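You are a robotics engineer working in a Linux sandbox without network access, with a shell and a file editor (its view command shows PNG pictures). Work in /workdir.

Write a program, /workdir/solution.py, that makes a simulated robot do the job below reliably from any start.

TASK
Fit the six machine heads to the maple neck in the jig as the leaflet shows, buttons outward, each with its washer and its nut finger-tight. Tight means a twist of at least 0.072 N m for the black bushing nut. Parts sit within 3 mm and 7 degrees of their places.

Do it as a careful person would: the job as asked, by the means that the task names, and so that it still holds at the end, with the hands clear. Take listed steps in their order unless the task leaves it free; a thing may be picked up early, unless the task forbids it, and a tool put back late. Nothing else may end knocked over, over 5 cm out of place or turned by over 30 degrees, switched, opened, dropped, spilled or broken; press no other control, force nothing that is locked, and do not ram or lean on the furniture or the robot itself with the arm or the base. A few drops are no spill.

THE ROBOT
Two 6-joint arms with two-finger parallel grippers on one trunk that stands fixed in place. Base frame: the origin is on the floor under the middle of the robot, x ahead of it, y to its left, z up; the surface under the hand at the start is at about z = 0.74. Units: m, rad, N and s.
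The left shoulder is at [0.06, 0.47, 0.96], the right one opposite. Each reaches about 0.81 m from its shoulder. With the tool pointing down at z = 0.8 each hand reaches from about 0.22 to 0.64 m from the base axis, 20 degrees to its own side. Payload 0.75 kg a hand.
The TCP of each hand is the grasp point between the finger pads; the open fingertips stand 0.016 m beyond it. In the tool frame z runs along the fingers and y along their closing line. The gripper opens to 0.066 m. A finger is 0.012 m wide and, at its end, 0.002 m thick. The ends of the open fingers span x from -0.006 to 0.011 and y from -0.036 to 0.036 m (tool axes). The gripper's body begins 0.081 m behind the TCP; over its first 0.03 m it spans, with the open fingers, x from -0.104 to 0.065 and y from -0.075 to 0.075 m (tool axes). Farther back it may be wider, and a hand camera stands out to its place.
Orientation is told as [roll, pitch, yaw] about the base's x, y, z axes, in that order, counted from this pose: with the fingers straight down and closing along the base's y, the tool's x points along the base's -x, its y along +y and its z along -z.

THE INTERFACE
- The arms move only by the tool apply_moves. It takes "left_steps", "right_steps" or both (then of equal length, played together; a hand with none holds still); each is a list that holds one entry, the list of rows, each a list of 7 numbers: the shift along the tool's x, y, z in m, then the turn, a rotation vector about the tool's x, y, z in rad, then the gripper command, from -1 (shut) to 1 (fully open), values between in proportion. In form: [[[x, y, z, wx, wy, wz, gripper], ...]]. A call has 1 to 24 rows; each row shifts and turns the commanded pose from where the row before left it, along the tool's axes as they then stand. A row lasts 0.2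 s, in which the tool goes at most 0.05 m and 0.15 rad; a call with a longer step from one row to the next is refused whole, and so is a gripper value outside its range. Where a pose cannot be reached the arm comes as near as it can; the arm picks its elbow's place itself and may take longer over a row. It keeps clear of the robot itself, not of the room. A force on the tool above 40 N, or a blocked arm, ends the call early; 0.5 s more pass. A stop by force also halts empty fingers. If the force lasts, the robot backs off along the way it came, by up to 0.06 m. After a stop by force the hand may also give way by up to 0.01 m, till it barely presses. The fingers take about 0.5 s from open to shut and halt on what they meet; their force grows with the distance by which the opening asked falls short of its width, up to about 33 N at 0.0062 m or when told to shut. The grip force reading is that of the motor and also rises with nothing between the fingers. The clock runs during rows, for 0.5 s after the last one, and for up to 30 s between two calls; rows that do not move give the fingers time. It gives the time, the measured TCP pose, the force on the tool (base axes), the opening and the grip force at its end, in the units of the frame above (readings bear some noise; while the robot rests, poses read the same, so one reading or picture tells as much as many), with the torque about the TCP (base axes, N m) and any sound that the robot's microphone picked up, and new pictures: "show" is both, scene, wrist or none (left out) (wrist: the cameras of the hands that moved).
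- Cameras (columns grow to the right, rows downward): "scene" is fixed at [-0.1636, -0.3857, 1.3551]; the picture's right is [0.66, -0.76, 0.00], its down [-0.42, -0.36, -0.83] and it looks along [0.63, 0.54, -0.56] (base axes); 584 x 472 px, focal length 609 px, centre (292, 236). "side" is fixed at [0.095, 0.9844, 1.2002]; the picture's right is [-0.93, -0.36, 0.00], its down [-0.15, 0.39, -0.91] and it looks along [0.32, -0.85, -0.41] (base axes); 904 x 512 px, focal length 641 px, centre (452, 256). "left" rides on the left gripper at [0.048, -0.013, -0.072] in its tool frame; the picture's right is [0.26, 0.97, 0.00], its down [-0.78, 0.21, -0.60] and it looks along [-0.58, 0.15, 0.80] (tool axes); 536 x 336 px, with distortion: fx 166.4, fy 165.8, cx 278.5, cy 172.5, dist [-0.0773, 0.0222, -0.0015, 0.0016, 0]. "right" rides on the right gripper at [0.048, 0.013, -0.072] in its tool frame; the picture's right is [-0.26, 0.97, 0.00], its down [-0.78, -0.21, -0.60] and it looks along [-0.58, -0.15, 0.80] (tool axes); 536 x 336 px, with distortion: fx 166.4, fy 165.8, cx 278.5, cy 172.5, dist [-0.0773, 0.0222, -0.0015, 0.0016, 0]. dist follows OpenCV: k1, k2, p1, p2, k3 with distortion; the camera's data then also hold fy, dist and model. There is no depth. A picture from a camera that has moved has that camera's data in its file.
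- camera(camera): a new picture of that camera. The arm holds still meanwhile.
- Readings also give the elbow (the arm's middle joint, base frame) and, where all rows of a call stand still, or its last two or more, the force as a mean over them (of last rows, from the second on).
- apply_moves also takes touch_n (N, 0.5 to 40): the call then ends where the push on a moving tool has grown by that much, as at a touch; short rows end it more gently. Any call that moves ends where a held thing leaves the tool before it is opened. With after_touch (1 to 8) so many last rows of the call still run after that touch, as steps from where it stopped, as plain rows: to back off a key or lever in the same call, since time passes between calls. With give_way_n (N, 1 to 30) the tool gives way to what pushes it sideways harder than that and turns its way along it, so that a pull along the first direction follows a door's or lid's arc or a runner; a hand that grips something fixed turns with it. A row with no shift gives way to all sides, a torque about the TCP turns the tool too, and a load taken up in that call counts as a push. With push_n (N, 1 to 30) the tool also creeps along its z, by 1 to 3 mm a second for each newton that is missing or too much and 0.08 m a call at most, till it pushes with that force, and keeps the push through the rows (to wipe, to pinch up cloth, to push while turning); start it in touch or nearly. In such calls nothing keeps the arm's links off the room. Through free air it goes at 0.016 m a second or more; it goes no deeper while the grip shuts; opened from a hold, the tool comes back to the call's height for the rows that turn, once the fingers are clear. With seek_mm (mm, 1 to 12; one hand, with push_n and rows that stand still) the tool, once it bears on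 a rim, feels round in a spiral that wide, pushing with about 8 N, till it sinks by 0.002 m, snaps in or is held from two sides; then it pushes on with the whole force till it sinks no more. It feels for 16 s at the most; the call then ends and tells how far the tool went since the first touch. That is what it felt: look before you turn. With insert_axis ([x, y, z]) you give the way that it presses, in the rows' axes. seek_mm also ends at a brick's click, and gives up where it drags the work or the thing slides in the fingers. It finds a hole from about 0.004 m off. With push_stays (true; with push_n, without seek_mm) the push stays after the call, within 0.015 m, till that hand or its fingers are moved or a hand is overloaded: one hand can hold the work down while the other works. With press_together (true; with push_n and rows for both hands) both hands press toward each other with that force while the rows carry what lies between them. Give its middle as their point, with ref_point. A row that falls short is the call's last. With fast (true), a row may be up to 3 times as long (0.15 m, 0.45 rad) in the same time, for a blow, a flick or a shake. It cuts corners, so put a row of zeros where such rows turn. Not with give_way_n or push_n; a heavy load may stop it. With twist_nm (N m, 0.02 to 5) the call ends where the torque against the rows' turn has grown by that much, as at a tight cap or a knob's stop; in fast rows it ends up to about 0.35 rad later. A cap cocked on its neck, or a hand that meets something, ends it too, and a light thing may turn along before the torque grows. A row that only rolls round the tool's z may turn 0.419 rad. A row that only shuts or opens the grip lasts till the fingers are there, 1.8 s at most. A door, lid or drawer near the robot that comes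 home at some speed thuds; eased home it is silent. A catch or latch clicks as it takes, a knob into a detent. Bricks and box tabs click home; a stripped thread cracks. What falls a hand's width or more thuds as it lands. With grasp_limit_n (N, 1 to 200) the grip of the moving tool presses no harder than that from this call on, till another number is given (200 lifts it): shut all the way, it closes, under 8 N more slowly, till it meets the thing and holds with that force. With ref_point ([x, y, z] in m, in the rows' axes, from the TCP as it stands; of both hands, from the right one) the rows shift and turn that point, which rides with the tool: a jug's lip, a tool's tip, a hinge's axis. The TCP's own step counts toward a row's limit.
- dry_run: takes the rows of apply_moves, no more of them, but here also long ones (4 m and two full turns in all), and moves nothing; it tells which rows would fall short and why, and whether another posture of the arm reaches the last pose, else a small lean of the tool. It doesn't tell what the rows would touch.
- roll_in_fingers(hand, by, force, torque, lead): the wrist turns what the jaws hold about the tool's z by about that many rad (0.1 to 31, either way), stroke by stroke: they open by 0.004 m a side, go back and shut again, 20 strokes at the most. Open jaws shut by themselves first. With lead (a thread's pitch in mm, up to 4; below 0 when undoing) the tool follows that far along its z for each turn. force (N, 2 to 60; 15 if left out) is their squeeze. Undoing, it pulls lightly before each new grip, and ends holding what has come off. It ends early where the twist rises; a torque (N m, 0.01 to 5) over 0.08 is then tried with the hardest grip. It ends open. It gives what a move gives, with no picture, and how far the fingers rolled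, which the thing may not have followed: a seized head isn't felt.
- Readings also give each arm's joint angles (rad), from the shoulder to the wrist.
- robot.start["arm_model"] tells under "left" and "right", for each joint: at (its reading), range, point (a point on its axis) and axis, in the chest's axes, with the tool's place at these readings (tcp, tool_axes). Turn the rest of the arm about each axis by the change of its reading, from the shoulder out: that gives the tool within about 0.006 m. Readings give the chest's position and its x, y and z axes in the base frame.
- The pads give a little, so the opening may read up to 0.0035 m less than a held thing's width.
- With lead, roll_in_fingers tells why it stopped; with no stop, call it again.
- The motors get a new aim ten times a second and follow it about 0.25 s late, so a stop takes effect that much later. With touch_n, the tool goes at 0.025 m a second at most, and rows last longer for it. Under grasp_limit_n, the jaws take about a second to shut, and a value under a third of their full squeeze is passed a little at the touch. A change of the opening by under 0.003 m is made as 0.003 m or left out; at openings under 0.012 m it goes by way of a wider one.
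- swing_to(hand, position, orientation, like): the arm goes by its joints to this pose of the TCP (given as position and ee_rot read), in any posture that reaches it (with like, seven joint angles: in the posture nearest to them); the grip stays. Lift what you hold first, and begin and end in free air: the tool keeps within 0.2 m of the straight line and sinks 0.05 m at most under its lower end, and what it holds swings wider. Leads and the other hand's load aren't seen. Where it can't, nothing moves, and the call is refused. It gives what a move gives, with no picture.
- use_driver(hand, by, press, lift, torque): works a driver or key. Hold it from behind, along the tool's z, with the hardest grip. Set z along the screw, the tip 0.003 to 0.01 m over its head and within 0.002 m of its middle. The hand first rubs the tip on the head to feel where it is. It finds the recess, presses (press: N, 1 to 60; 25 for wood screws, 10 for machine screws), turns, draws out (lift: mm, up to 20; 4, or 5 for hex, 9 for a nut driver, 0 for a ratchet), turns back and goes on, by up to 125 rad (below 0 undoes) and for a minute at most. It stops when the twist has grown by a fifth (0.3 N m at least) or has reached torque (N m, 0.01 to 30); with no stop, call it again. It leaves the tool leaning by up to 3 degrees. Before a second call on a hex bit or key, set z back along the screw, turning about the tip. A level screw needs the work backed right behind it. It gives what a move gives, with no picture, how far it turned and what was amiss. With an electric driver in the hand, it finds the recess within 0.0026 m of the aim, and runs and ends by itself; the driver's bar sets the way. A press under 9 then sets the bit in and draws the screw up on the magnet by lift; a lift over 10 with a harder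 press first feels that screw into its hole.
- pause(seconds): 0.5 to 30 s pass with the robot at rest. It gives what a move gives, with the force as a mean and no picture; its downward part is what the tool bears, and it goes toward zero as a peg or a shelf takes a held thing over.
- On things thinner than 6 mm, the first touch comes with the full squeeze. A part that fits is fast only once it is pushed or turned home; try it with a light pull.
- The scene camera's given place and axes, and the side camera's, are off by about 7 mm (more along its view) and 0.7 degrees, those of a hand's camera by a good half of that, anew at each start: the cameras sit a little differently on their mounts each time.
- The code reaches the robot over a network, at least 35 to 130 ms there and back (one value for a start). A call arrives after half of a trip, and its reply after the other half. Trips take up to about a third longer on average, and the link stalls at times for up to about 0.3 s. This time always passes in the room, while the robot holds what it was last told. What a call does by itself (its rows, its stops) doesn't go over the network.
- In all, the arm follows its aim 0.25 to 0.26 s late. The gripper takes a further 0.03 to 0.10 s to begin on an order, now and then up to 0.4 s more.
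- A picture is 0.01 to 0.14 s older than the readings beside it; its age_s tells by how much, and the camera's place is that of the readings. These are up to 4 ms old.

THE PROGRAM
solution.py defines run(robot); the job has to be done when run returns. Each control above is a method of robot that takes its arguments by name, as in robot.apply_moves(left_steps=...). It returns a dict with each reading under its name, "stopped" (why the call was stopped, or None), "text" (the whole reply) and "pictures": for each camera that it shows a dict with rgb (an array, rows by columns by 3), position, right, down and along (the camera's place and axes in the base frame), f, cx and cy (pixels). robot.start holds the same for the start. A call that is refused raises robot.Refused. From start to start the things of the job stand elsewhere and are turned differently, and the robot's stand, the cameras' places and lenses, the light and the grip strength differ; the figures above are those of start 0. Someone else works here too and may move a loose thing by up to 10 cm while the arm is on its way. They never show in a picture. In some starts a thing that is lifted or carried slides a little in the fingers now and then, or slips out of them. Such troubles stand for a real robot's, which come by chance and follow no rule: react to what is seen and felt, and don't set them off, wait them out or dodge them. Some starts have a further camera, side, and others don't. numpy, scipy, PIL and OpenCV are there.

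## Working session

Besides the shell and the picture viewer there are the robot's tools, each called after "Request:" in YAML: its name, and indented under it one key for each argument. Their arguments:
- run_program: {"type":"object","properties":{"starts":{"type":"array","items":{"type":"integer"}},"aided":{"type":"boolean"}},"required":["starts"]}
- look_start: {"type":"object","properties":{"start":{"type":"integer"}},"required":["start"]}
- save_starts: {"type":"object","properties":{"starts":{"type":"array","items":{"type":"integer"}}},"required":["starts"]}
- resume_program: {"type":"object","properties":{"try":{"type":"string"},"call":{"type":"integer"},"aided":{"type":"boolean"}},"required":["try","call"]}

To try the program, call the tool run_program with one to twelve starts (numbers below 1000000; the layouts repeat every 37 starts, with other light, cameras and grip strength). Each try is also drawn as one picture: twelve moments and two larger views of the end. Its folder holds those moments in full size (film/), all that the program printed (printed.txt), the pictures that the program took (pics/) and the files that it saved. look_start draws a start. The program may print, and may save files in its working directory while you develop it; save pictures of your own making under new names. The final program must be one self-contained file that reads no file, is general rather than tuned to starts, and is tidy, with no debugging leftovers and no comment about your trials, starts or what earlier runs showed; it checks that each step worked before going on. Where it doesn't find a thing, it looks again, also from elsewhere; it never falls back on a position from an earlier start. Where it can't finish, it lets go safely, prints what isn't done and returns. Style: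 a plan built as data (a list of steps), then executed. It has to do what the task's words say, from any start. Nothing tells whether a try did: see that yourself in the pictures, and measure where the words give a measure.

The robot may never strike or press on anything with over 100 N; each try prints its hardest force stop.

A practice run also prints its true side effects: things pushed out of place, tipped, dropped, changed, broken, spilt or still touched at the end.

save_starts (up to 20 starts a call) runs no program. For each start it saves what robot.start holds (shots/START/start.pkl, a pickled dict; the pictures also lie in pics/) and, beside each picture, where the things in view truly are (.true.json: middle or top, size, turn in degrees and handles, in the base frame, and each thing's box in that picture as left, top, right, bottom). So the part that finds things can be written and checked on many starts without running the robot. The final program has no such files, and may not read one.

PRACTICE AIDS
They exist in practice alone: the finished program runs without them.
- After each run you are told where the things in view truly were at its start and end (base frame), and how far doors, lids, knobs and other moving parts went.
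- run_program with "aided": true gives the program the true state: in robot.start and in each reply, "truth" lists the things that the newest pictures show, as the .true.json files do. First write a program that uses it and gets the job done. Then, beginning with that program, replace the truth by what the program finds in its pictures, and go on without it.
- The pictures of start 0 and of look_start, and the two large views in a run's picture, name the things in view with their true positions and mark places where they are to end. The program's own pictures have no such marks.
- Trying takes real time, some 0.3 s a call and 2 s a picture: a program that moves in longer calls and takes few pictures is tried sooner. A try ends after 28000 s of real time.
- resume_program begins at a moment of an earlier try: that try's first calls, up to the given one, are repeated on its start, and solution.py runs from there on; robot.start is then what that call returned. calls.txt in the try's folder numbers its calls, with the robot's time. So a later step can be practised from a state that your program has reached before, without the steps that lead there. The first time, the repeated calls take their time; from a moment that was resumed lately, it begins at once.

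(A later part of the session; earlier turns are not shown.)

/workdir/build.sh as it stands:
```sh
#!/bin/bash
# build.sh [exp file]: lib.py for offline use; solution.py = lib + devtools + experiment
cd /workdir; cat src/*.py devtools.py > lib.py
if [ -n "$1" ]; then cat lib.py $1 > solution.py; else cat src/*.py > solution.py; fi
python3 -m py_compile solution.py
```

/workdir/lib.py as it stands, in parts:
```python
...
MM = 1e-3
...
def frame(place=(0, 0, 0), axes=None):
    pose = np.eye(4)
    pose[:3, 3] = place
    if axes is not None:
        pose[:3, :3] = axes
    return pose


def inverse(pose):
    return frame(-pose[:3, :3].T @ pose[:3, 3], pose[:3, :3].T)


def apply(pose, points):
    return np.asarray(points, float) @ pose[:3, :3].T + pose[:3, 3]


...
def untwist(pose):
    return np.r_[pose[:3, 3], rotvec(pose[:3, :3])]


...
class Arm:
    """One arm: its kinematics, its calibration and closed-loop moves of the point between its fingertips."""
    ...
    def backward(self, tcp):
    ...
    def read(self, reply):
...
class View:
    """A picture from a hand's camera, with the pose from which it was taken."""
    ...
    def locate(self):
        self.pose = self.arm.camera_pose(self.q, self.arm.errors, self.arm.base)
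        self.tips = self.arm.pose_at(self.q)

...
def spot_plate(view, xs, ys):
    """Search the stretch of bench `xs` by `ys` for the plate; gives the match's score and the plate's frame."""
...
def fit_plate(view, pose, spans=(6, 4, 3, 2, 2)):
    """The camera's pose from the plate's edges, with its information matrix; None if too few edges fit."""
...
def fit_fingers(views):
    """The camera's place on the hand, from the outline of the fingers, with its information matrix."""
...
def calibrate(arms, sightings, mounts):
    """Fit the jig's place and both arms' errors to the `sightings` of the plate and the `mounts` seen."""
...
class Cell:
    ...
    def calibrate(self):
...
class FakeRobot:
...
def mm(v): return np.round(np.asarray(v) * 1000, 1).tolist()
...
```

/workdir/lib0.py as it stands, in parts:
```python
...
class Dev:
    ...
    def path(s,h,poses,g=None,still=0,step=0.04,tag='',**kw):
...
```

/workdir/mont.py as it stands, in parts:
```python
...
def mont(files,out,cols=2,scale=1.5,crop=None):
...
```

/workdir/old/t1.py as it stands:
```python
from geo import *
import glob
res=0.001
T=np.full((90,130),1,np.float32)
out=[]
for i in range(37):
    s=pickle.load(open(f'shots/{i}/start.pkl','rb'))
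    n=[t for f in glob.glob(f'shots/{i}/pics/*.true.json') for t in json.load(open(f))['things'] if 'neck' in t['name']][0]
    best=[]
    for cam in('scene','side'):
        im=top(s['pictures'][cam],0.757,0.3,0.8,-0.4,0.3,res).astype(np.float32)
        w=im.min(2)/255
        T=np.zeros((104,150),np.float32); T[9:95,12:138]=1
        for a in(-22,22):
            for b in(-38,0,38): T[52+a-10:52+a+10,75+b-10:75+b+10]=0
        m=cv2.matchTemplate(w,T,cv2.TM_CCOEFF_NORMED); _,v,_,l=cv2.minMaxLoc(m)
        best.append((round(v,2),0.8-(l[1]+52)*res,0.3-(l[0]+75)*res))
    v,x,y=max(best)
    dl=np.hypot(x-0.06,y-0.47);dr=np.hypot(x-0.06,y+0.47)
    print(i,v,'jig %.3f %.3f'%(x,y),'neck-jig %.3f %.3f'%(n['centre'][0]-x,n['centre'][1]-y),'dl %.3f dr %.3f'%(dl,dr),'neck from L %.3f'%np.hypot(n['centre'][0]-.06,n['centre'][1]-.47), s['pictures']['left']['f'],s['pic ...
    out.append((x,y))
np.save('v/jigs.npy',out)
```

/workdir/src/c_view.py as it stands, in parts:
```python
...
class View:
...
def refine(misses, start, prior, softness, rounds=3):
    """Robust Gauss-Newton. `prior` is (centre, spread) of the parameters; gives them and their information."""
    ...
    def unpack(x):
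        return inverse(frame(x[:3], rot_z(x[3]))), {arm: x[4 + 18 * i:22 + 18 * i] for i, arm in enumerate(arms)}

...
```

```bash
cd /workdir && cat src/c_view.py src/e_cell.py; cat exp.py devtools.py
```

```text
# ------------------------------------------------------------------------------------------------ cameras

class View:
    """A picture from a hand's camera, with the pose from which it was taken."""

    def __init__(self, picture, arm):
        self.rgb = np.asarray(picture["rgb"], np.float32)
        self.focal = np.array([picture["f"], picture.get("fy", picture["f"])])
        self.centre = np.array([picture["cx"], picture["cy"]]) - 0.5
        self.dist = np.array(picture.get("dist", np.zeros(5)), float)
        self.arm, self.q, self.width = arm, arm.q.copy(), arm.width
        self.locate()

    def locate(self):
        self.pose = self.arm.camera_pose(self.q, self.arm.errors, self.arm.base)
        self.tips = self.arm.pose_at(self.q)

    def project(self, points, pose=None):
        pose = self.pose if pose is None else pose
        local = (np.asarray(points, float) - pose[:3, 3]) @ pose[:3, :3]
        depth = np.maximum(local[..., 2], 1e-4)
        x, y = np.clip(local[..., 0] / depth, -9, 9), np.clip(local[..., 1] / depth, -9, 9)
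        k1, k2, p1, p2, k3 = self.dist
        r2 = x * x + y * y
        scale = 1 + r2 * (k1 + r2 * (k2 + r2 * k3))
        bent = [x * scale + 2 * p1 * x * y + p2 * (r2 + 2 * x * x), y * scale + p1 * (r2 + 2 * y * y) + 2 * p2 * x * y]
        return np.clip(np.stack(bent, -1) * self.focal + self.centre, -5000, 5000)

    def from_above(self, image, xs, ys, height):
        """`image` as it lies on a level plane; rows go with `xs` and columns with `ys`."""
        x, y = np.meshgrid(xs, ys, indexing="ij")
        pixels = self.project(np.stack([x, y, np.full_like(x, height)], -1)).astype(np.float32)
        return cv2.remap(image, pixels[..., 0], pixels[..., 1], cv2.INTER_LINEAR)

    def edges(self, image, points, tangents, outward, span, pose=None):
        """Near each model point, the steepest fall of `image` on the way outward.

        Gives the places found, the picture's outward normals, the values inside and outside, and which are sound.
        """
        pixels = self.project(points, pose)
        way = self.project(points + 1e-4 * tangents, pose) - pixels
        normals = np.c_[way[:, 1], -way[:, 0]] / (np.linalg.norm(way, axis=1, keepdims=True) + 1e-12)
        normals *= np.sign(np.sum((self.project(points + 1e-4 * outward, pose) - pixels) * normals, 1))[:, None]
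        steps = np.arange(-span - 2, span + 2.01, 0.25)
        spots = pixels[:, None] + steps[None, :, None] * normals[:, None]
        values = map_coordinates(image, [spots[..., 1], spots[..., 0]], order=1, cval=np.nan)
        sound = np.isfinite(values).all(1)
        values = np.nan_to_num(values)
        fall = -gaussian_filter1d(values, 2.5, axis=1, order=1)
        each, peak = np.arange(len(points)), fall[:, 8:-8].argmax(1) + 8
        before, top, after = fall[each, peak - 1], fall[each, peak], fall[each, peak + 1]
        offset = steps[peak] + 0.25 * np.clip(0.5 * (before - after) / np.minimum(before - 2 * top + after, -1e-9), -1, 1)
        sound &= (top >= before) & (top >= after) & (top > 0)
        return pixels + offset[:, None] * normals, normals, values[each, peak - 8], values[each, peak + 8], sound


def refine(misses, start, prior, softness, rounds=3):
    """Robust Gauss-Newton. `prior` is (centre, spread) of the parameters; gives them and their information."""
    values, (centre, spread) = np.array(start, float), prior
    for _ in range(rounds):
        miss = misses(values)
        slopes = np.array([(misses(values + step) - miss) / 1e-6 for step in 1e-6 * np.eye(len(values))]).T
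        weighted = slopes.T / (1 + (miss / softness) ** 2) / softness ** 2
        information = weighted @ slopes + np.diag(1 / np.square(spread))
        values -= np.linalg.solve(information, weighted @ miss + (values - centre) / np.square(spread))
    return values, information


# ------------------------------------------------------------------------------- the plate and calibration

PLATE_SIZE, PLATE_TOP, POCKET_SIZE = np.array([0.090, 0.140]), 0.016, np.array([0.025, 0.021])
POCKETS = [np.array([x, y, 0.0]) for x in (0.024, -0.024) for y in (-0.042, 0.0, 0.042)]


def rectangle(centre, size, count, margin):
    """Points on the sides of a level rectangle, with their outward normals."""
    points, normals = [], []
    for axis, sign, share in itertools.product((0, 1), (-1, 1), np.linspace(-1, 1, count)):
        normal, offset = np.zeros(3), np.zeros(3)
        normal[axis], offset[1 - axis] = sign, share * (size[1 - axis] / 2 - margin)
        points.append(centre + offset + normal * size[axis] / 2)
        normals.append(normal)
    return np.array(points), np.array(normals)


def plate_edges():
    rim = rectangle(np.zeros(3), PLATE_SIZE, 24, 7 * MM)
    holes = [rectangle(pocket, POCKET_SIZE, 6, 3 * MM) for pocket in POCKETS]
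    points = np.vstack([rim[0], *[hole[0] for hole in holes]]) + PLATE_TOP * UP
    return points, np.vstack([rim[1], *[-hole[1] for hole in holes]])


def spot_plate(view, xs, ys):
    """Search the stretch of bench `xs` by `ys` for the plate; gives the match's score and the plate's frame."""
    step = xs[1] - xs[0]
    flat = view.from_above(np.maximum(view.rgb[..., 2] / np.percentile(view.rgb[..., 2], 99.5), 0.3), xs, ys, PLATE_TOP)
    flat = np.maximum(flat, 0.3).astype(np.float32) + np.indices(flat.shape).sum(0).astype(np.float32) % 2 * 0.02
    rows, columns = int(0.056 / step), int(0.08 / step)
    grid = np.stack(np.meshgrid(np.arange(-rows, rows + 1), np.arange(-columns, columns + 1), indexing="ij"), -1) * step
    best = (0.0, None)
    for yaw, scale in itertools.product(np.arange(-12, 13, 4) * DEG, (0.93, 1.0, 1.07)):
        local = grid @ rot_z(yaw)[:2, :2] / scale
        white = (np.abs(local) < PLATE_SIZE / 2).all(-1)
        for pocket in POCKETS:
            white &= ~(np.abs(local - pocket[:2]) < POCKET_SIZE / 2).all(-1)
        pattern = cv2.GaussianBlur(white.astype(np.float32), (0, 0), 2 * MM / step)
        _, score, _, (j, i) = cv2.minMaxLoc(cv2.matchTemplate(flat, pattern, cv2.TM_CCOEFF_NORMED))
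        if score > best[0]:
            best = (score, frame([xs[i + rows], ys[j + columns], 0], rot_z(yaw)))
    return best


def fit_plate(view, pose, spans=(6, 4, 3, 2, 2)):
    """The camera's pose from the plate's edges, with its information matrix; None if too few edges fit."""
    points, outward = plate_edges()
    for span in spans:
        found, normals, inside, outside, sound = view.edges(view.rgb[..., 2], points, np.cross(outward, UP), outward, span, pose)
        white = np.percentile(inside, 80)
        sound &= (inside > 0.7 * white) & (outside < 0.7 * inside) & (outside > 0.15 * white)
        if sound.sum() < 50:
            return None

        def misses(x):
            return np.sum((view.project(points[sound], pose @ twist(x)) - found[sound]) * normals[sound], 1) + x[6]

        spread = np.r_[[0.02] * 3, [0.01 * (7 - span)] * 3, 0.3]
        change, information = refine(misses, np.zeros(7), (np.zeros(7), spread), span / 5)
        agreeing = np.sum(np.abs(misses(change)) < 0.4)
        pose = pose @ twist(change)
    if agreeing < max(50, 0.7 * sound.sum()):
        return None
    return pose, np.linalg.inv(np.linalg.inv(information)[:6, :6] + np.diag(np.r_[[0.15 * MM] * 3, [1e-3] * 3] ** 2))


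def finger_corners(width, side, length=0.025):
    """The corners of a finger's end piece, in the frame of the fingertips."""
    corners = []
    for back in (0.0, length):
        inner, outer = width / 2 + 0.095 * back, width / 2 + 1.65 * MM + 0.438 * back
        corners += [[x, side * y, -back] for y in (inner, outer) for x in (4.93 * MM + 0.203 * back, -4.93 * MM - 0.351 * back)]
    return np.array(corners)


def fit_fingers(views):
    """The camera's place on the hand, from the outline of the fingers, with its information matrix."""
    arm = views[0].arm
    mount, values = inverse(TCP_TO_TIPS) @ arm.mount, np.r_[arm.errors[6:12], 0]
    for span in (4, 3, 2, 2):
        pose, outlines = mount @ twist(values), []
        for view, side in itertools.product(views, (-1, 1)):
            corners = finger_corners(view.width, side)
            hull = cv2.convexHull(view.project(corners, pose).astype(np.float32), returnPoints=False).ravel()
            for i, j in zip(hull, np.roll(hull, -1)):
                if min(i, j) < 4:
                    points = np.linspace(corners[i], corners[j], 14)[1:-1]
                    tangents = np.tile(unit(corners[j] - corners[i]), (12, 1))
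                    found, normals, inside, outside, sound = view.edges(
                        255 - view.rgb.max(2), points, tangents, points - corners.mean(0), span, pose)
                    sound &= (inside > 170) & (inside - outside > 45)
                    outlines.append((points[sound], found[sound], normals[sound]))
        points, found, normals = map(np.vstack, zip(*outlines))

        def misses(x):
            return np.sum((views[0].project(points, mount @ twist(x)) - found) * normals, 1) + x[6]

        values, information = refine(misses, values, (np.zeros(7), np.r_[[0.01] * 3, [0.02] * 3, 0.1]), span / 5)
    spread = np.linalg.inv(information)[:6, :6] + np.diag(np.r_[[0.15 * MM] * 3, [2e-3] * 3] ** 2)
    return values[:6], np.linalg.inv(spread)


ERROR_SPREAD = np.r_[[0.015] * 3, [0.04] * 3, [6 * MM] * 3, [0.008] * 3, [0.7 * MM] * 3, [0.006, 0.006, 0.001]]


def calibrate(arms, sightings, mounts):
    """Fit the jig's place and both arms' errors to the `sightings` of the plate and the `mounts` seen."""
    roots = [np.linalg.cholesky(information).T for _, _, information in sightings]

    def unpack(x):
        return inverse(frame(x[:3], rot_z(x[3]))), {arm: x[4 + 18 * i:22 + 18 * i] for i, arm in enumerate(arms)}

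    def misses(x):
        base, errors = unpack(x)
        parts = [root @ untwist(inverse(pose) @ view.arm.camera_pose(view.q, errors[view.arm], base))
                 for root, (view, pose, _) in zip(roots, sightings)]
        parts += [np.linalg.cholesky(information).T @ (errors[arm][6:12] - mount) for arm, (mount, information) in mounts.items()]
        return np.concatenate([*parts, *[errors[arm] / ERROR_SPREAD for arm in arms], [(x[2] - BENCH_Z) / (2 * MM)]])

    jig = inverse(arms[0].base)
    start = np.concatenate([jig[:3, 3], [heading_of(jig[:, 0])], *[arm.errors for arm in arms]])
    result = least_squares(misses, start, loss="soft_l1", f_scale=3.0, x_scale=0.01, max_nfev=15)
    base, errors = unpack(result.x)
    for arm in arms:
        arm.base, arm.errors = base, errors[arm]
    for view, _, _ in sightings:
        view.locate()


# ---------------------------------------------------------------------------------------------- the cell

TRAVEL_HEIGHT = 0.115


class Cell:
    """Both arms, calibrated against the jig, and their ways across the bench."""

    def __init__(self, robot):
        self.robot = robot
        self.arms = [Arm(robot, "left"), Arm(robot, "right")]
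        self.sightings, self.mounts, self.parked = [], {}, set()

    def other(self, arm):
        return self.arms[1 - self.arms.index(arm)]

    def park(self, arm):
        if arm not in self.parked:
            self.travel(arm, frame(arm.root * [1, 1, 0] + [0.3, -0.1 * np.sign(arm.shoulder[1]), 0.26], hand_axes(0.0)), yields=False)
            self.parked.add(arm)

    def rise(self, arm, height):
        """Straight up, drawing in toward the shoulder where the arm's reach asks for it."""
        pose = arm.pose
        if pose[2, 3] < height - 5 * MM:
            goals = [self.within_reach(arm, shifted(pose, (z - pose[2, 3]) * UP))
                     for z in np.linspace(pose[2, 3], height, 5)[1:]]
            arm.move(*goals, stride=0.02)

    @staticmethod
    def within_reach(arm, pose):
        inward = unit((arm.root - pose[:3, 3]) * [1, 1, 0])
        for way in np.arange(0, 0.1, MM):
            if arm.solve(shifted(pose, way * inward), slack=0.015) is not None:
                return shifted(pose, way * inward)
        return pose

    def travel(self, arm, goal, height=TRAVEL_HEIGHT, yields=True, **options):
        """Up, across by the joints and down to `goal`; the other arm makes room first."""
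        if yields:
            self.park(self.other(arm))
        self.parked.discard(arm)
        self.rise(arm, height)
        above = self.within_reach(arm, shifted(goal, max(0.0, height - goal[2, 3]) * UP))
        start, end = arm.q, arm.joints_for(above)
        goals = []
        for q in np.linspace(start, end, 2 + int(np.abs(end - start).max() / 0.25))[1:-1]:
            pose = arm.pose_at(q)
            raised = shifted(pose, max(0.0, height - pose[2, 3]) * UP)
            goals.append(raised if arm.solve(raised) is not None else pose)
        goals += [above] + [between(above, goal, share) for share in (0.5, 1.0) if goal[2, 3] < height]
        if arm.move(*goals, stride=0.04, straight=False, **options):
            raise Setback(f"the {arm.side} arm was stopped on its way: {arm.reply['stopped']}")

    def vantage(self, arm, target, distance, swing=0.0, tilt=0.0, aside=0.0):
        """A reachable pose from which the camera has `target` clear of the fingers."""
        sight = unit(np.array([-0.2, aside, 1.0]))
        heading = heading_of(target - arm.root)
        for extra in np.arange(0, 60, 2) * DEG:
            axes = hand_axes(heading + swing * max(0.3, 1 - extra), min(tilt + extra, 48 * DEG))
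            camera = target - axes @ sight * (distance + max(0.0, tilt + extra - 48 * DEG) * 0.4)
            pose = frame(camera - axes @ (arm.mount[:3, 3] - TCP_TO_TIPS[:3, 3]), axes)
            pose[2, 3] = max(pose[2, 3], 0.075)
            if arm.solve(pose) is not None:
                return pose
        return self.within_reach(arm, pose)

    def snap(self, arm, pose, **options):
        self.travel(arm, pose, rest=3, look=True, **options)
        return arm.seen()

    def find_jig(self):
        """Look over the bench until the plate is seen, and move the frame's origin under it."""
        for arm, y, height in [(self.arms[1], -0.1, 0.24), (self.arms[0], 0.1, 0.24), (self.arms[1], -0.25, 0.2), (self.arms[0], 0.25, 0.2)]:
            view = self.snap(arm, frame([0.42, y, height], hand_axes(0.0, 25 * DEG)))
            score, plate = spot_plate(view, np.arange(0.25, 0.8, 2 * MM), np.arange(-0.4, 0.4, 2 * MM))
            if score > 0.75 and fit_plate(view, inverse(plate) @ view.pose):
                for each in self.arms:
                    each.base = inverse(plate) @ each.base
                return
        raise Setback("the jig's plate is not in sight")

    def sight_plate(self, view, doubt):
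        """Add the view to the calibration if it shows the plate within `doubt` of where it is expected."""
        score, plate = spot_plate(view, np.arange(-0.06 - doubt, 0.06 + doubt, 2 * MM), np.arange(-0.084 - doubt, 0.084 + doubt, 2 * MM))
        fit = fit_plate(view, inverse(plate) @ view.pose) if score > 0.6 else None
        if fit:
            self.sightings.append((view, *fit))
        return bool(fit)

    def calibrate(self):
        looks = [(0.26, 0, 10, 0.0, 66), (0.22, 70, 5, 0.0, 40), (0.27, 35, 35, -0.2, 20), (0.20, 0, 0, 0.15, 66),
                 (0.24, -35, 35, 0.2, 30), (0.22, -75, 5, 0.0, 50), (0.30, -50, 20, -0.2, 14), (0.20, 10, 42, 0.0, 66)]
        for arm in self.arms[::-1]:
            views = []
            for distance, swing, tilt, aside, opening in looks:
                arm.opening = opening * MM
                views.append(self.snap(arm, self.vantage(arm, PLATE_TOP * UP, distance, swing * DEG, tilt * DEG, aside), height=0.075))
            if sum(self.sight_plate(view, 0.03) for view in views) < 5:
                raise Setback(f"the {arm.side} camera does not make out the plate")
            self.mounts[arm] = fit_fingers(views)
        calibrate(self.arms, self.sightings, self.mounts)


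def run(robot):
    c=Cell(robot);c.find_jig();c.calibrate();L,R=c.arms
    print('jig',mm(inverse(L.base)[:3,3]),len(c.sightings),L.reply['t'])
    for a in c.arms:print(mm(a.errors))
    pickle.dump([(a.errors,a.base) for a in c.arms],open('cal.pkl','wb'))
    T=robot.start['truth'];T=T['things'] if isinstance(T,dict) else T
    V=[];a=R
    t=[t for t in T if 'head' in t['name'] and t['centre'][1]<.1][0];H=apply(a.base,t['centre']);H[2]=.02
    for sw,ti,d in((0,0,.17),(60,20,.15),(-60,20,.15),(0,35,.13),(120,0,.16),(-120,0,.16),(-90,30,.14),(90,30,.14)):
        V.append(dump_view(c.snap(a,c.vantage(a,H,d,sw*DEG,ti*DEG),height=.075)))
    pickle.dump(V,open('views.pkl','wb'))
    rng=np.random.default_rng(0);out=[]
    for i in range(12):
        g=frame(POCKETS[3]+[*rng.uniform(-.01,.01,2),.06],hand_axes(.8,[0,.3,.6][i%3]))
        c.travel(a,shifted(g,.01*UP),height=.08);e0=mm(a.pose[:3,3]-g[:3,3]-.01*UP);t0=a.reply['t']
        ok=a.settle(shifted(g,.01*UP));t1=a.reply['t'];e1=mm(a.pose[:3,3]-g[:3,3]-.01*UP)
        a.move(g,stride=.003);e2=mm(a.pose[:3,3]-g[:3,3]);t2=a.reply['t'];ok2=a.settle(g)
        out.append(f'{e0} {ok} {(t1-t0)/.78:.0f} down {e2} {ok2} {(a.reply["t"]-t2)/.78:.0f}')
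    print('\n'.join(out))
import pickle, time, os, sys
np.set_printoptions(precision=1, suppress=True, linewidth=200)
class FakeRobot:
    def __init__(self, start): self.start = start
def mm(v): return np.round(np.asarray(v) * 1000, 1).tolist()
def dump_view(v): return dict(rgb=v.rgb.astype(np.uint8), focal=v.focal, centre=v.centre, dist=v.dist, side=v.arm.side, q=v.q, width=v.width, pose=v.pose, tips=v.tips)
def load_view(d, arms=None):
    v = View.__new__(View); v.__dict__.update(d); v.rgb = d['rgb'].astype(np.float32); v.arm = arms[d['side']] if arms else None; return v
```

```bash
cd /workdir && cat t1.py mont.py geo.py; ls runs runs/006_start0 runs/006_start0/pics | head -80; cat runs/006_start0/calls.txt | head -20
```

```text
from lib import *
L=pickle.load(open('runs/005_start0/log.pkl','rb'));s=pickle.load(open('shots/0/start.pkl','rb'))
arms={h:Arm(FakeRobot(s),h) for h in('left','right')}
V=[]
for tag,h,cmd,r in L:
    if tag=='cal': arms[h].read(r);V.append(arms[h].seen())
t=time.time();sc,J=spot_plate(V[0],np.arange(.25,.8,.002),np.arange(-.35,.3,.002));print(sc,mm(J[:3,3]),time.time()-t)
for a in arms.values():a.base=inverse(J)@a.base
S=[]
for v in V:
    v.locate();sc,J=spot_plate(v,np.arange(-.1,.1,.002),np.arange(-.12,.12,.002));r=fit_plate(v,inverse(J)@v.pose)
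    if r:S.append((v,*r))
    else:print('no',sc)
print(len(S),time.time()-t)
for sub in(S[::3],S):
    A=list(arms.values());calibrate(A,sub,{});M={a:fit_fingers([v for v,_,_ in sub if v.arm is a and v.width>.01]) for a in A}
    for a in A:print(mm(a.errors[6:12]),mm(M[a][0]))
    calibrate(A,sub,M);print(time.time()-t,mm(inverse(A[0].base)[:3,3]))
    for a in A:print(mm(a.errors))
    E=[]
    for v,p,_ in S: v.locate();c=apply(inverse(p),[0,0,.016]);E.append(apply(v.pose,c)-[0,0,.016])
    print('rms',np.round(np.std(E,0)*1000,2).tolist(),mm(np.abs(E).max(0)))
import sys
from PIL import Image, ImageDraw
def mont(files,out,cols=2,scale=1.5,crop=None):
    ims=[]
    for f in files:
        im=Image.open(f).convert('RGB') if isinstance(f,str) else Image.fromarray(f)
        if crop: im=im.crop(crop)
        im=im.resize((int(im.width*scale),int(im.height*scale)),Image.BICUBIC)
        if isinstance(f,str): ImageDraw.Draw(im).text((3,3),f.split('/')[-1],fill=(255,0,0))
        ims.append(im)
    w=max(i.width for i in ims);h=max(i.height for i in ims)
    W=Image.new('RGB',(w*cols,h*((len(ims)+cols-1)//cols)))
    for j,im in enumerate(ims): W.paste(im,((j%cols)*w,(j//cols)*h))
    W.save(out)
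if __name__=='__main__':
    crop=eval(sys.argv[3]); mont(sys.argv[4:],'v/a.png',int(sys.argv[1]),float(sys.argv[2]),crop)
import numpy as np, cv2, pickle, json
def proj(c,P):
    P=np.asarray(P,float); d=P-np.asarray(c['position'])
    x=d@np.asarray(c['right']);y=d@np.asarray(c['down']);z=d@np.asarray(c['along'])
    z=np.where(z<1e-3,np.nan,z)
    x=x/z;y=y/z
    if 'dist' in c:
        k1,k2,p1,p2,k3=c['dist'];r2=x*x+y*y
        s=1+k1*r2+k2*r2*r2
        x,y=x*s+2*p1*x*y+p2*(r2+2*x*x),y*s+p1*(r2+2*y*y)+2*p2*x*y
    return np.stack([c['f']*x+c['cx'],c.get('fy',c['f'])*y+c['cy']],-1)
def top(c,z,x0,x1,y0,y1,res):
    xs=np.arange(x1,x0,-res);ys=np.arange(y1,y0,-res)
    X,Y=np.meshgrid(xs,ys,indexing='ij')
    uv=np.nan_to_num(proj(c,np.stack([X,Y,np.full_like(X,z)],-1)),nan=-10).astype(np.float32)
    return cv2.remap(c['rgb'],uv[...,0],uv[...,1],cv2.INTER_LINEAR)
def rays(c,uv):
    uv=np.asarray(uv,float).reshape(-1,1,2)
    K=np.array([[c['f'],0,c['cx']],[0,c.get('fy',c['f']),c['cy']],[0,0,1]])
    n=cv2.undistortPointsIter(uv,K,np.array(c.get('dist',np.zeros(5))),None,None,(3,30,1e-9)).reshape(-1,2)
    return n[:,:1]*c['right']+n[:,1:]*c['down']+c['along']
def onplane(c,uv,z):
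    r=rays(c,uv);return c['position']+r*((z-c['position'][2])/r[:,2:])
def campose(c):
    from scipy.spatial.transform import Rotation as Rot
    return np.array(c['position']),Rot.from_matrix(np.array([c['right'],c['down'],c['along']]).T).as_matrix()
def withpose(c,p,R):
    d=dict(c);d['position']=p;d['right'],d['down'],d['along']=R.T;return d
runs:
003_start0
004_start0
005_start0
006_start0

runs/006_start0:
cal.pkl
calls.txt
film
film.png
pics
printed.txt
solution.py

runs/006_start0/pics:
000_left.json
000_left.png
000_right.json
000_right.png
000_scene.json
000_scene.png
000_side.json
000_side.png
004_right.json
004_right.png
005_right.json
005_right.png
009_right.json
009_right.png
012_right.json
012_right.png
017_right.json
017_right.png
022_right.json
022_right.png
025_right.json
025_right.png
026_right.json
026_right.png
032_right.json
032_right.png
040_left.json
040_left.png
041_left.json
041_left.png
044_left.json
044_left.png
047_left.json
047_left.png
050_left.json
050_left.png
052_left.json
052_left.png
053_left.json
053_left.png
058_left.json
058_left.png
066_right.json
066_right.png
068_right.json
068_right.png
072_right.json
072_right.png
074_right.json
074_right.png
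077_right.json
077_right.png
080_right.json
080_right.png
081_right.json
081_right.png
1 5.4 s apply_moves
2 6.8 s apply_moves
3 10.3 s apply_moves
4 15.6 s apply_moves
5 21.0 s apply_moves
6 22.4 s apply_moves
7 27.8 s apply_moves
8 31.3 s apply_moves
9 36.7 s apply_moves
10 42.1 s apply_moves
11 43.2 s apply_moves
12 48.6 s apply_moves
13 54.0 s apply_moves
14 55.2 s apply_moves
15 60.8 s apply_moves
16 64.1 s apply_moves
17 67.3 s apply_moves
18 72.8 s apply_moves
19 78.2 s apply_moves
20 83.0 s apply_moves
```

View /workdir/start0/pics/000_scene.png

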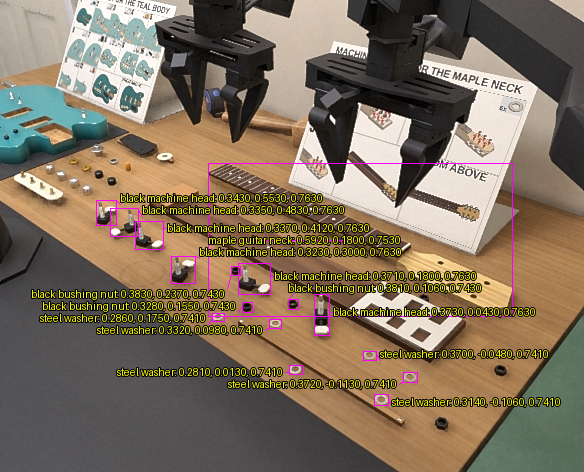

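```bash
cd /workdir && cat runs/006_start0/pics/005_right.json | head -c 1500; echo; python3 mont.py 4 0.75 None $(ls runs/006_start0/pics/0[0-9][0-9]_{right,left}.png | grep -v 000_ | sort | head -24) && echo ok
```

```text
{"position": [0.4087, -0.1176, 0.9986], "right": [-0.5032, 0.8628, 0.0477], "down": [0.615, 0.3187, 0.7213], "along": [0.6071, 0.3923, -0.6911], "f": 166.4, "cx": 278.5, "cy": 172.5, "fy": 165.8, "dist": [-0.0773, 0.0222, -0.0015, 0.0016, 0], "model": "radial", "age_s": 0.028}
ok
```

View /workdir/v/a.png

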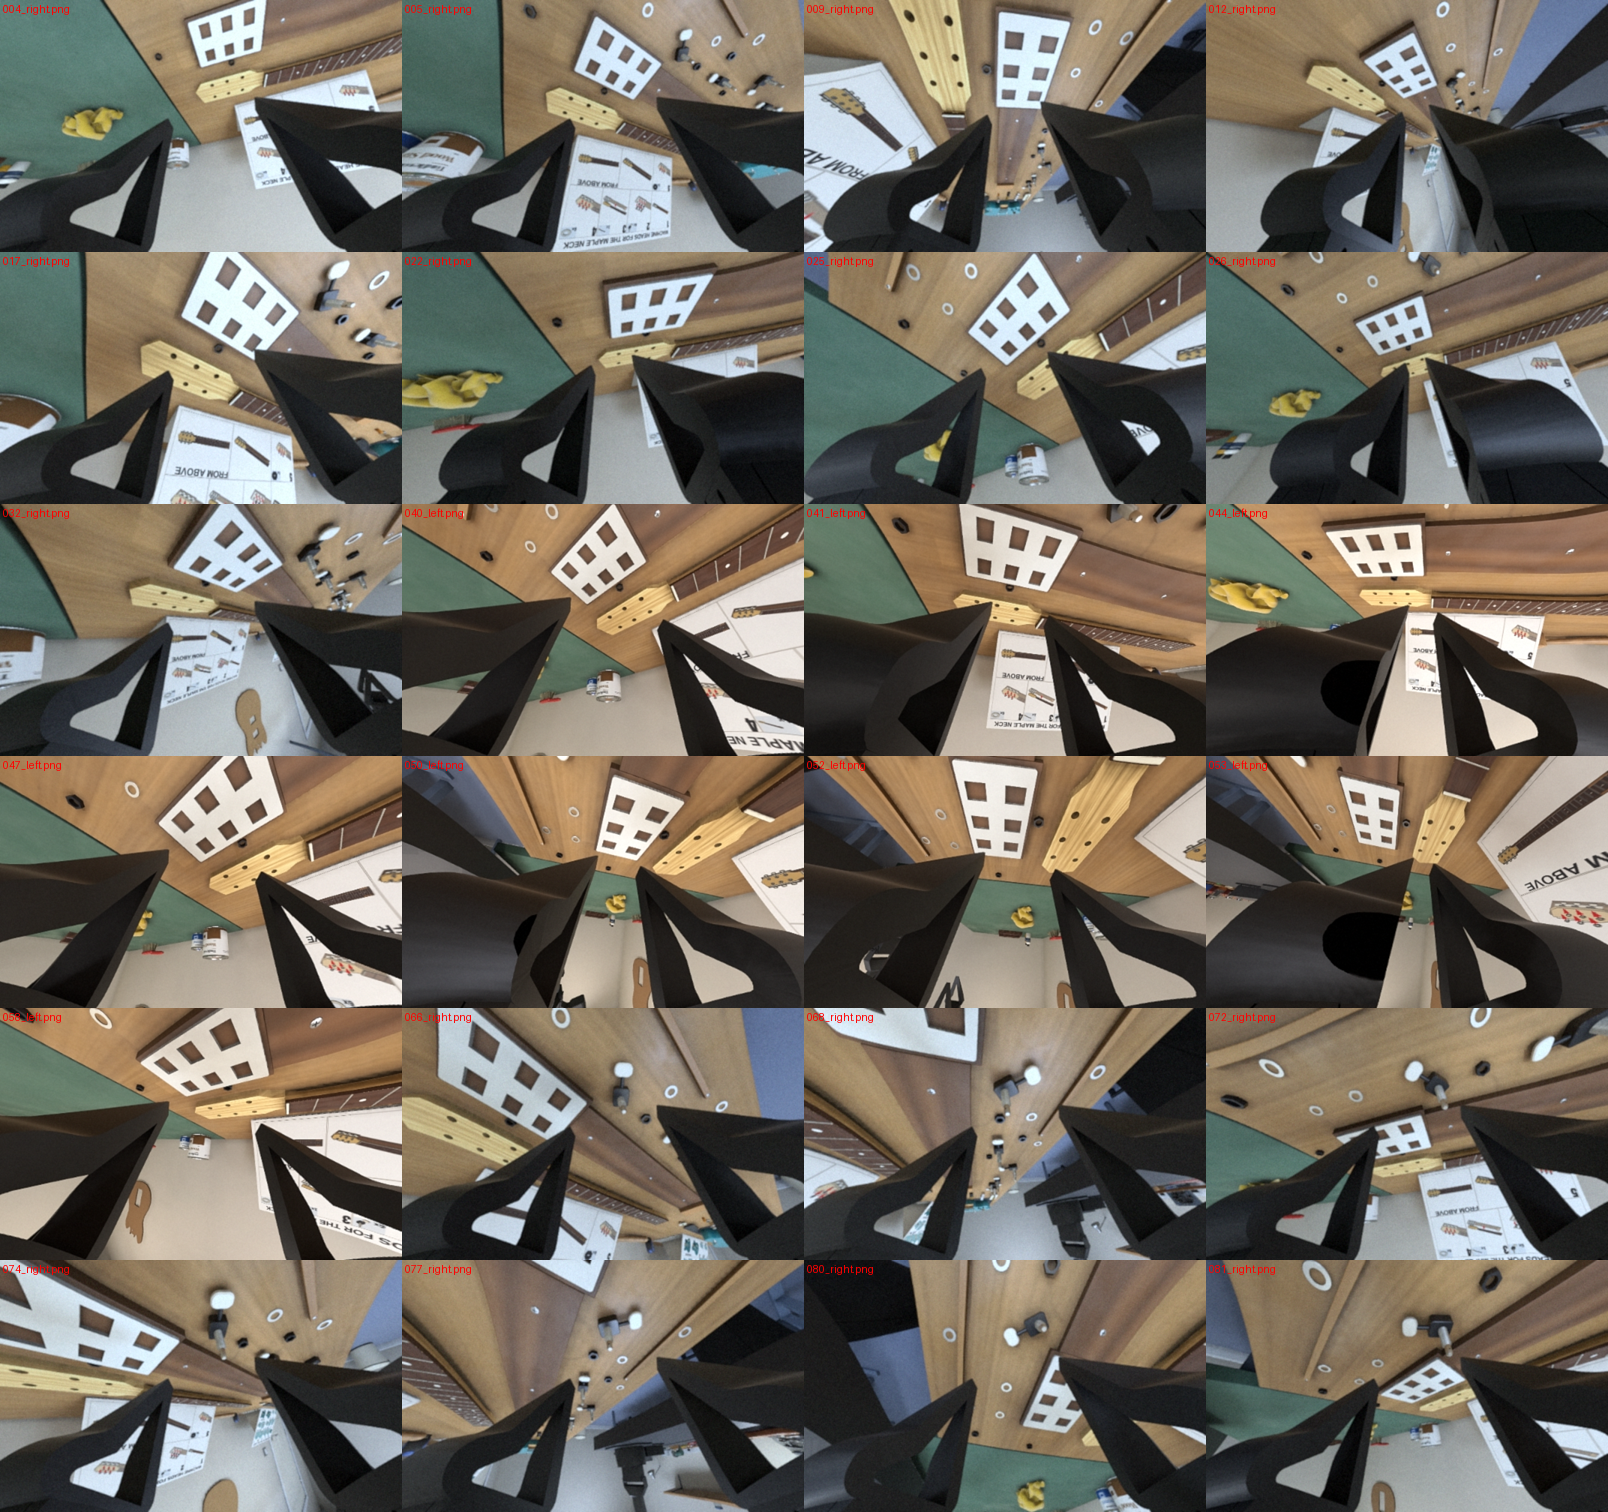

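```bash
cd /workdir && df -h . | tail -1 && cat > t2.py <<'EOF'
from lib import *
import json,glob
from PIL import Image
s=pickle.load(open('shots/0/start.pkl','rb'))
arms={h:Arm(FakeRobot(s),h) for h in('left','right')}
V=[]
W=[66,66,40,20,66,30,50,14,66, 66,40,20,66,30,50,14,66]
for f,w in zip(sorted(glob.glob('runs/006_start0/pics/0*.json'))[4:],W):
    d=json.load(open(f));d['rgb']=np.array(Image.open(f[:-4]+'png').convert('RGB'));a=arms['left' if 'left' in f else 'right']
    cam=frame(d['position'],np.array([d['right'],d['down'],d['along']]).T)
    a.q=a.backward(cam@inverse(a.mount));a.width=w*MM;V.append(View(d,a))
sc,J=spot_plate(V[0],np.arange(.25,.8,.002),np.arange(-.35,.3,.002));print(sc,mm(J[:3,3]))
for a in arms.values():a.base=inverse(J)@a.base
S=[]
for v in V:
    v.locate();sc,J=spot_plate(v,np.arange(-.09,.09,.002),np.arange(-.114,.114,.002));r=fit_plate(v,inverse(J)@v.pose)
    if r:S.append((v,*r));print(round(sc,2),mm(J[:3,3]),mm(untwist(inverse(v.pose)@r[0])),np.round(np.sqrt(np.diag(np.linalg.inv(r[1])))*1e3,2).tolist())
    else:print('no',sc)
A=list(arms.values())
M={a:fit_fingers([v for v in V if v.arm is a]) for a in A}
for a in A:print(mm(M[a][0]),np.round(np.sqrt(np.diag(np.linalg.inv(M[a][1])))*1e3,2).tolist())
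for i in range(4):
    t=time.time();calibrate(A,S,M);print(time.time()-t,mm(inverse(A[0].base)[:3,3]))
    for a in A:print(mm(a.errors))
    E=[]
    for v,p,_ in S: v.locate();c=apply(inverse(p),[0,0,.016]);E.append(apply(v.pose,c)-[0,0,.016])
    print('rms',np.round(np.std(E,0)*1000,2).tolist(),mm(np.abs(E).max(0)))
EOF
python3 t2.py
```

```text
/dev/vda        252G  1.8G   80G   3% /
0.91056889295578 [478.0, -52.0, 0.0]
0.91 [0.0, 0.0, 0.0] [-9.4, 8.7, 16.5, 53.2, 17.5, 25.8] [1.51, 1.11, 0.74, 4.07, 3.87, 3.55]
0.97 [-10.0, 0.0, 0.0] [-19.1, 5.0, 7.1, 0.1, 44.5, 36.6] [0.98, 1.37, 0.57, 5.57, 3.2, 2.76]
0.92 [-12.0, 0.0, 0.0] [-17.3, -10.4, -5.8, -54.4, 22.9, -1.3] [0.89, 0.7, 0.26, 3.11, 3.36, 3.08]
0.94 [-28.0, -4.0, 0.0] [-22.1, 2.1, -0.2, -39.8, -12.5, 18.3] [0.67, 0.79, 0.3, 2.69, 2.19, 2.66]
0.88 [-10.0, 2.0, 0.0] [-20.2, 4.8, 7.0, 0.4, 57.6, 26.9] [0.6, 0.73, 0.52, 4.39, 2.63, 2.24]
0.88 [-8.0, 12.0, 0.0] [-12.0, 5.8, 17.6, 37.9, -9.6, 35.5] [0.54, 0.52, 0.38, 2.18, 2.32, 1.89]
0.93 [-6.0, 0.0, 0.0] [0.5, 14.8, 12.0, 68.3, 17.9, 0.8] [0.94, 0.97, 0.46, 4.71, 3.66, 2.67]
0.94 [0.0, -2.0, 0.0] [-6.9, 13.0, 16.3, 65.8, 18.7, 13.2] [1.23, 1.31, 0.45, 4.45, 3.78, 2.8]
0.93 [-28.0, 8.0, 0.0] [-23.8, 4.6, 8.3, -18.6, -26.2, 26.4] [0.3, 0.43, 0.22, 2.12, 1.55, 1.63]
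0.91 [-22.0, 2.0, 0.0] [-0.5, 9.1, 24.9, 6.0, 24.0, 53.4] [0.84, 1.1, 0.51, 4.91, 2.88, 2.63]
0.9 [-28.0, 4.0, 0.0] [-15.0, 4.3, 23.7, -36.9, 7.0, 38.6] [0.59, 0.5, 0.29, 2.75, 2.33, 2.12]
0.89 [-28.0, 10.0, 0.0] [-11.8, 3.0, 28.8, -26.0, -20.1, 55.5] [0.64, 0.64, 0.35, 2.47, 2.38, 2.12]
0.84 [-22.0, 6.0, 0.0] [-0.6, 8.7, 25.3, 4.3, 19.6, 57.0] [0.49, 0.57, 0.29, 3.22, 2.23, 2.03]
0.88 [-6.0, 4.0, 0.0] [8.5, 1.2, 23.0, 37.9, -28.4, 49.2] [0.52, 0.53, 0.22, 2.18, 2.01, 2.44]
0.85 [-18.0, -2.0, 0.0] [11.3, 2.1, 20.3, 45.8, -3.5, 41.4] [0.64, 0.47, 0.23, 2.21, 2.4, 2.82]
0.81 [-20.0, -12.0, 0.0] [10.3, 2.0, 22.8, 49.9, -5.3, 39.0] [0.82, 0.8, 0.46, 2.46, 2.5, 3.09]
0.87 [-18.0, 12.0, 0.0] [-4.5, -0.0, 29.8, -1.0, -27.8, 63.0] [0.31, 0.35, 0.19, 1.94, 1.65, 1.52]
[-4.0, -2.3, 9.4, -3.1, 2.4, 8.9] [0.33, 0.24, 0.29, 2.75, 4.17, 2.46]
[-2.5, -2.3, 3.5, 9.4, 0.2, 3.8] [0.23, 0.2, 0.17, 2.45, 2.64, 2.05]
0.6982147693634033 [462.3, -39.3, 741.9]
[7.9, -0.1, -2.9, -49.7, 18.4, -2.7, -4.0, -2.1, 9.9, 0.3, 2.9, 9.6, 0.3, -0.0, 0.4, -1.3, 3.0, -0.0]
[-8.1, -3.2, -7.5, 47.3, -6.0, -26.5, -2.7, -2.4, 3.6, 7.6, 1.7, 0.1, 0.0, -0.3, -0.6, 10.3, 8.7, -0.2]
rms [0.44, 0.37, 0.23] [1.2, 1.0, 0.6]
0.39475393295288086 [462.3, -38.8, 740.7]
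[7.1, -0.5, -3.2, -49.8, 18.3, -2.1, -3.9, -2.2, 9.9, -0.3, 2.0, 10.1, -0.0, 0.1, 0.0, -0.1, 4.3, -0.0]
[-8.3, -1.2, -8.5, 51.0, -7.4, -31.0, -2.4, -2.4, 3.6, 7.5, -0.5, 2.8, 0.0, -0.1, -0.1, 6.3, 6.5, -0.0]
rms [0.21, 0.23, 0.22] [0.5, 0.8, 0.5]
0.12872743606567383 [462.3, -38.8, 740.7]
[7.1, -0.5, -3.2, -49.8, 18.3, -2.1, -3.9, -2.2, 9.9, -0.3, 2.0, 10.1, -0.0, 0.1, 0.0, -0.1, 4.3, -0.0]
[-8.3, -1.2, -8.5, 51.0, -7.4, -31.0, -2.4, -2.4, 3.6, 7.5, -0.5, 2.8, 0.0, -0.1, -0.1, 6.3, 6.5, -0.0]
rms [0.21, 0.23, 0.22] [0.5, 0.8, 0.5]
0.13395237922668457 [462.3, -38.8, 740.7]
[7.1, -0.5, -3.2, -49.8, 18.3, -2.1, -3.9, -2.2, 9.9, -0.3, 2.0, 10.1, -0.0, 0.1, 0.0, -0.1, 4.3, -0.0]
[-8.3, -1.2, -8.5, 51.0, -7.4, -31.0, -2.4, -2.4, 3.6, 7.5, -0.5, 2.8, 0.0, -0.1, -0.1, 6.3, 6.5, -0.0]
rms [0.21, 0.23, 0.22] [0.5, 0.8, 0.5]
```

```bash
cd /workdir && python3 - <<'EOF'
import re
s=open('src/c_view.py').read()
old=s[s.index("    result = least_squares(misses, start"):s.index("    for arm in arms:\n        arm.base, arm.errors")]
new='''    for softness in (30.0, 3.0):
        start, _ = refine(misses, start, (start, np.ones(len(start))), softness)
    base, errors = unpack(start)
'''
s=s.replace(old,new)
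open('src/c_view.py','w').write(s)
EOF
cat > devtools.py <<'EOF'
import pickle, time, os, sys, traceback
np.set_printoptions(precision=1, suppress=True, linewidth=200)
class FakeRobot:
    def __init__(self, start): self.start = start
def mm(v): return np.round(np.asarray(v) * 1000, 1).tolist()
def dump_view(v): return dict(rgb=v.rgb.astype(np.uint8), focal=v.focal, centre=v.centre, dist=v.dist, side=v.arm.side, q=v.q, width=v.width, pose=v.pose, tips=v.tips)
def load_view(d, arms=None):
    v = View.__new__(View); v.__dict__.update(d); v.rgb = d['rgb'].astype(np.float32); v.arm = arms[d['side']] if arms else None; return v
class Recorder:
    """wraps the robot, logs every call and reply"""
    def __init__(self, robot):
        self._r, self.start, self.Refused, self.n = robot, robot.start, robot.Refused, 0
        self._f = open('log.pkl', 'wb'); pickle.dump(('start', {}, dict(robot.start)), self._f)
    def __getattr__(self, name):
        def call(**kw):
            r = getattr(self._r, name)(**kw); self.n += 1; self.last = r
            pickle.dump((name, kw, dict(r)), self._f); self._f.flush(); return r
        return call
def read_log(path):
    out = []
    with open(path + '/log.pkl', 'rb') as f:
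        while True:
            try: out.append(pickle.load(f))
            except EOFError: return out
class Replay:
    class Refused(Exception): pass
    def __init__(self, path):
        self.log = read_log(path); self.start = self.log[0][2]; self.n = 0
    def __getattr__(self, name):
        def call(**kw):
            self.n += 1
            if self.n >= len(self.log): raise SystemExit('end of log')
            assert self.log[self.n][0] == name, (self.n, name)
            self.last = self.log[self.n][2]; return self.last
        return call
def things(reply):
    T = reply['truth']; return T['things'] if isinstance(T, dict) else T
EOF
./build.sh && python3 t2.py | tail -16 | head -8; python3 - <<'EOF'
import sys; sys.path.insert(0,'/workdir')
from mont import mont
import numpy as np
from PIL import Image
c={'066':(298,108),'068':(282,108),'072':(305,105),'074':(292,90),'077':(292,95),'080':(300,92),'081':(288,95)}
ims=[np.array(Image.open(f'/workdir/runs/006_start0/pics/{k}_right.png').convert('RGB').crop((x-50,y-55,x+50,y+55))) for k,(x,y) in c.items()]
ims=[(255*(i/255.)**.7).astype(np.uint8) for i in ims]
mont(ims,'/workdir/v/a.png',4,4)
EOF
```

```text
0.39365267753601074 [462.3, -38.7, 740.8]
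[7.0, -0.9, -2.9, -49.8, 18.2, -2.2, -4.0, -2.2, 9.9, -0.1, 2.0, 10.0, -0.0, 0.1, -0.0, -0.1, 4.2, -0.0]
[-8.2, -1.3, -8.5, 51.0, -7.4, -30.9, -2.4, -2.3, 3.6, 7.6, -0.5, 2.8, 0.0, -0.1, -0.1, 6.2, 6.6, -0.0]
rms [0.21, 0.25, 0.21] [0.5, 0.8, 0.5]
0.3940541744232178 [462.3, -38.7, 740.8]
[7.0, -0.9, -2.9, -49.8, 18.2, -2.2, -4.0, -2.2, 9.9, -0.1, 2.0, 10.0, -0.0, 0.1, -0.0, -0.1, 4.2, -0.0]
[-8.2, -1.3, -8.5, 51.0, -7.4, -30.9, -2.4, -2.3, 3.6, 7.6, -0.5, 2.8, 0.0, -0.1, -0.1, 6.2, 6.6, -0.0]
rms [0.21, 0.25, 0.21] [0.5, 0.8, 0.5]
```

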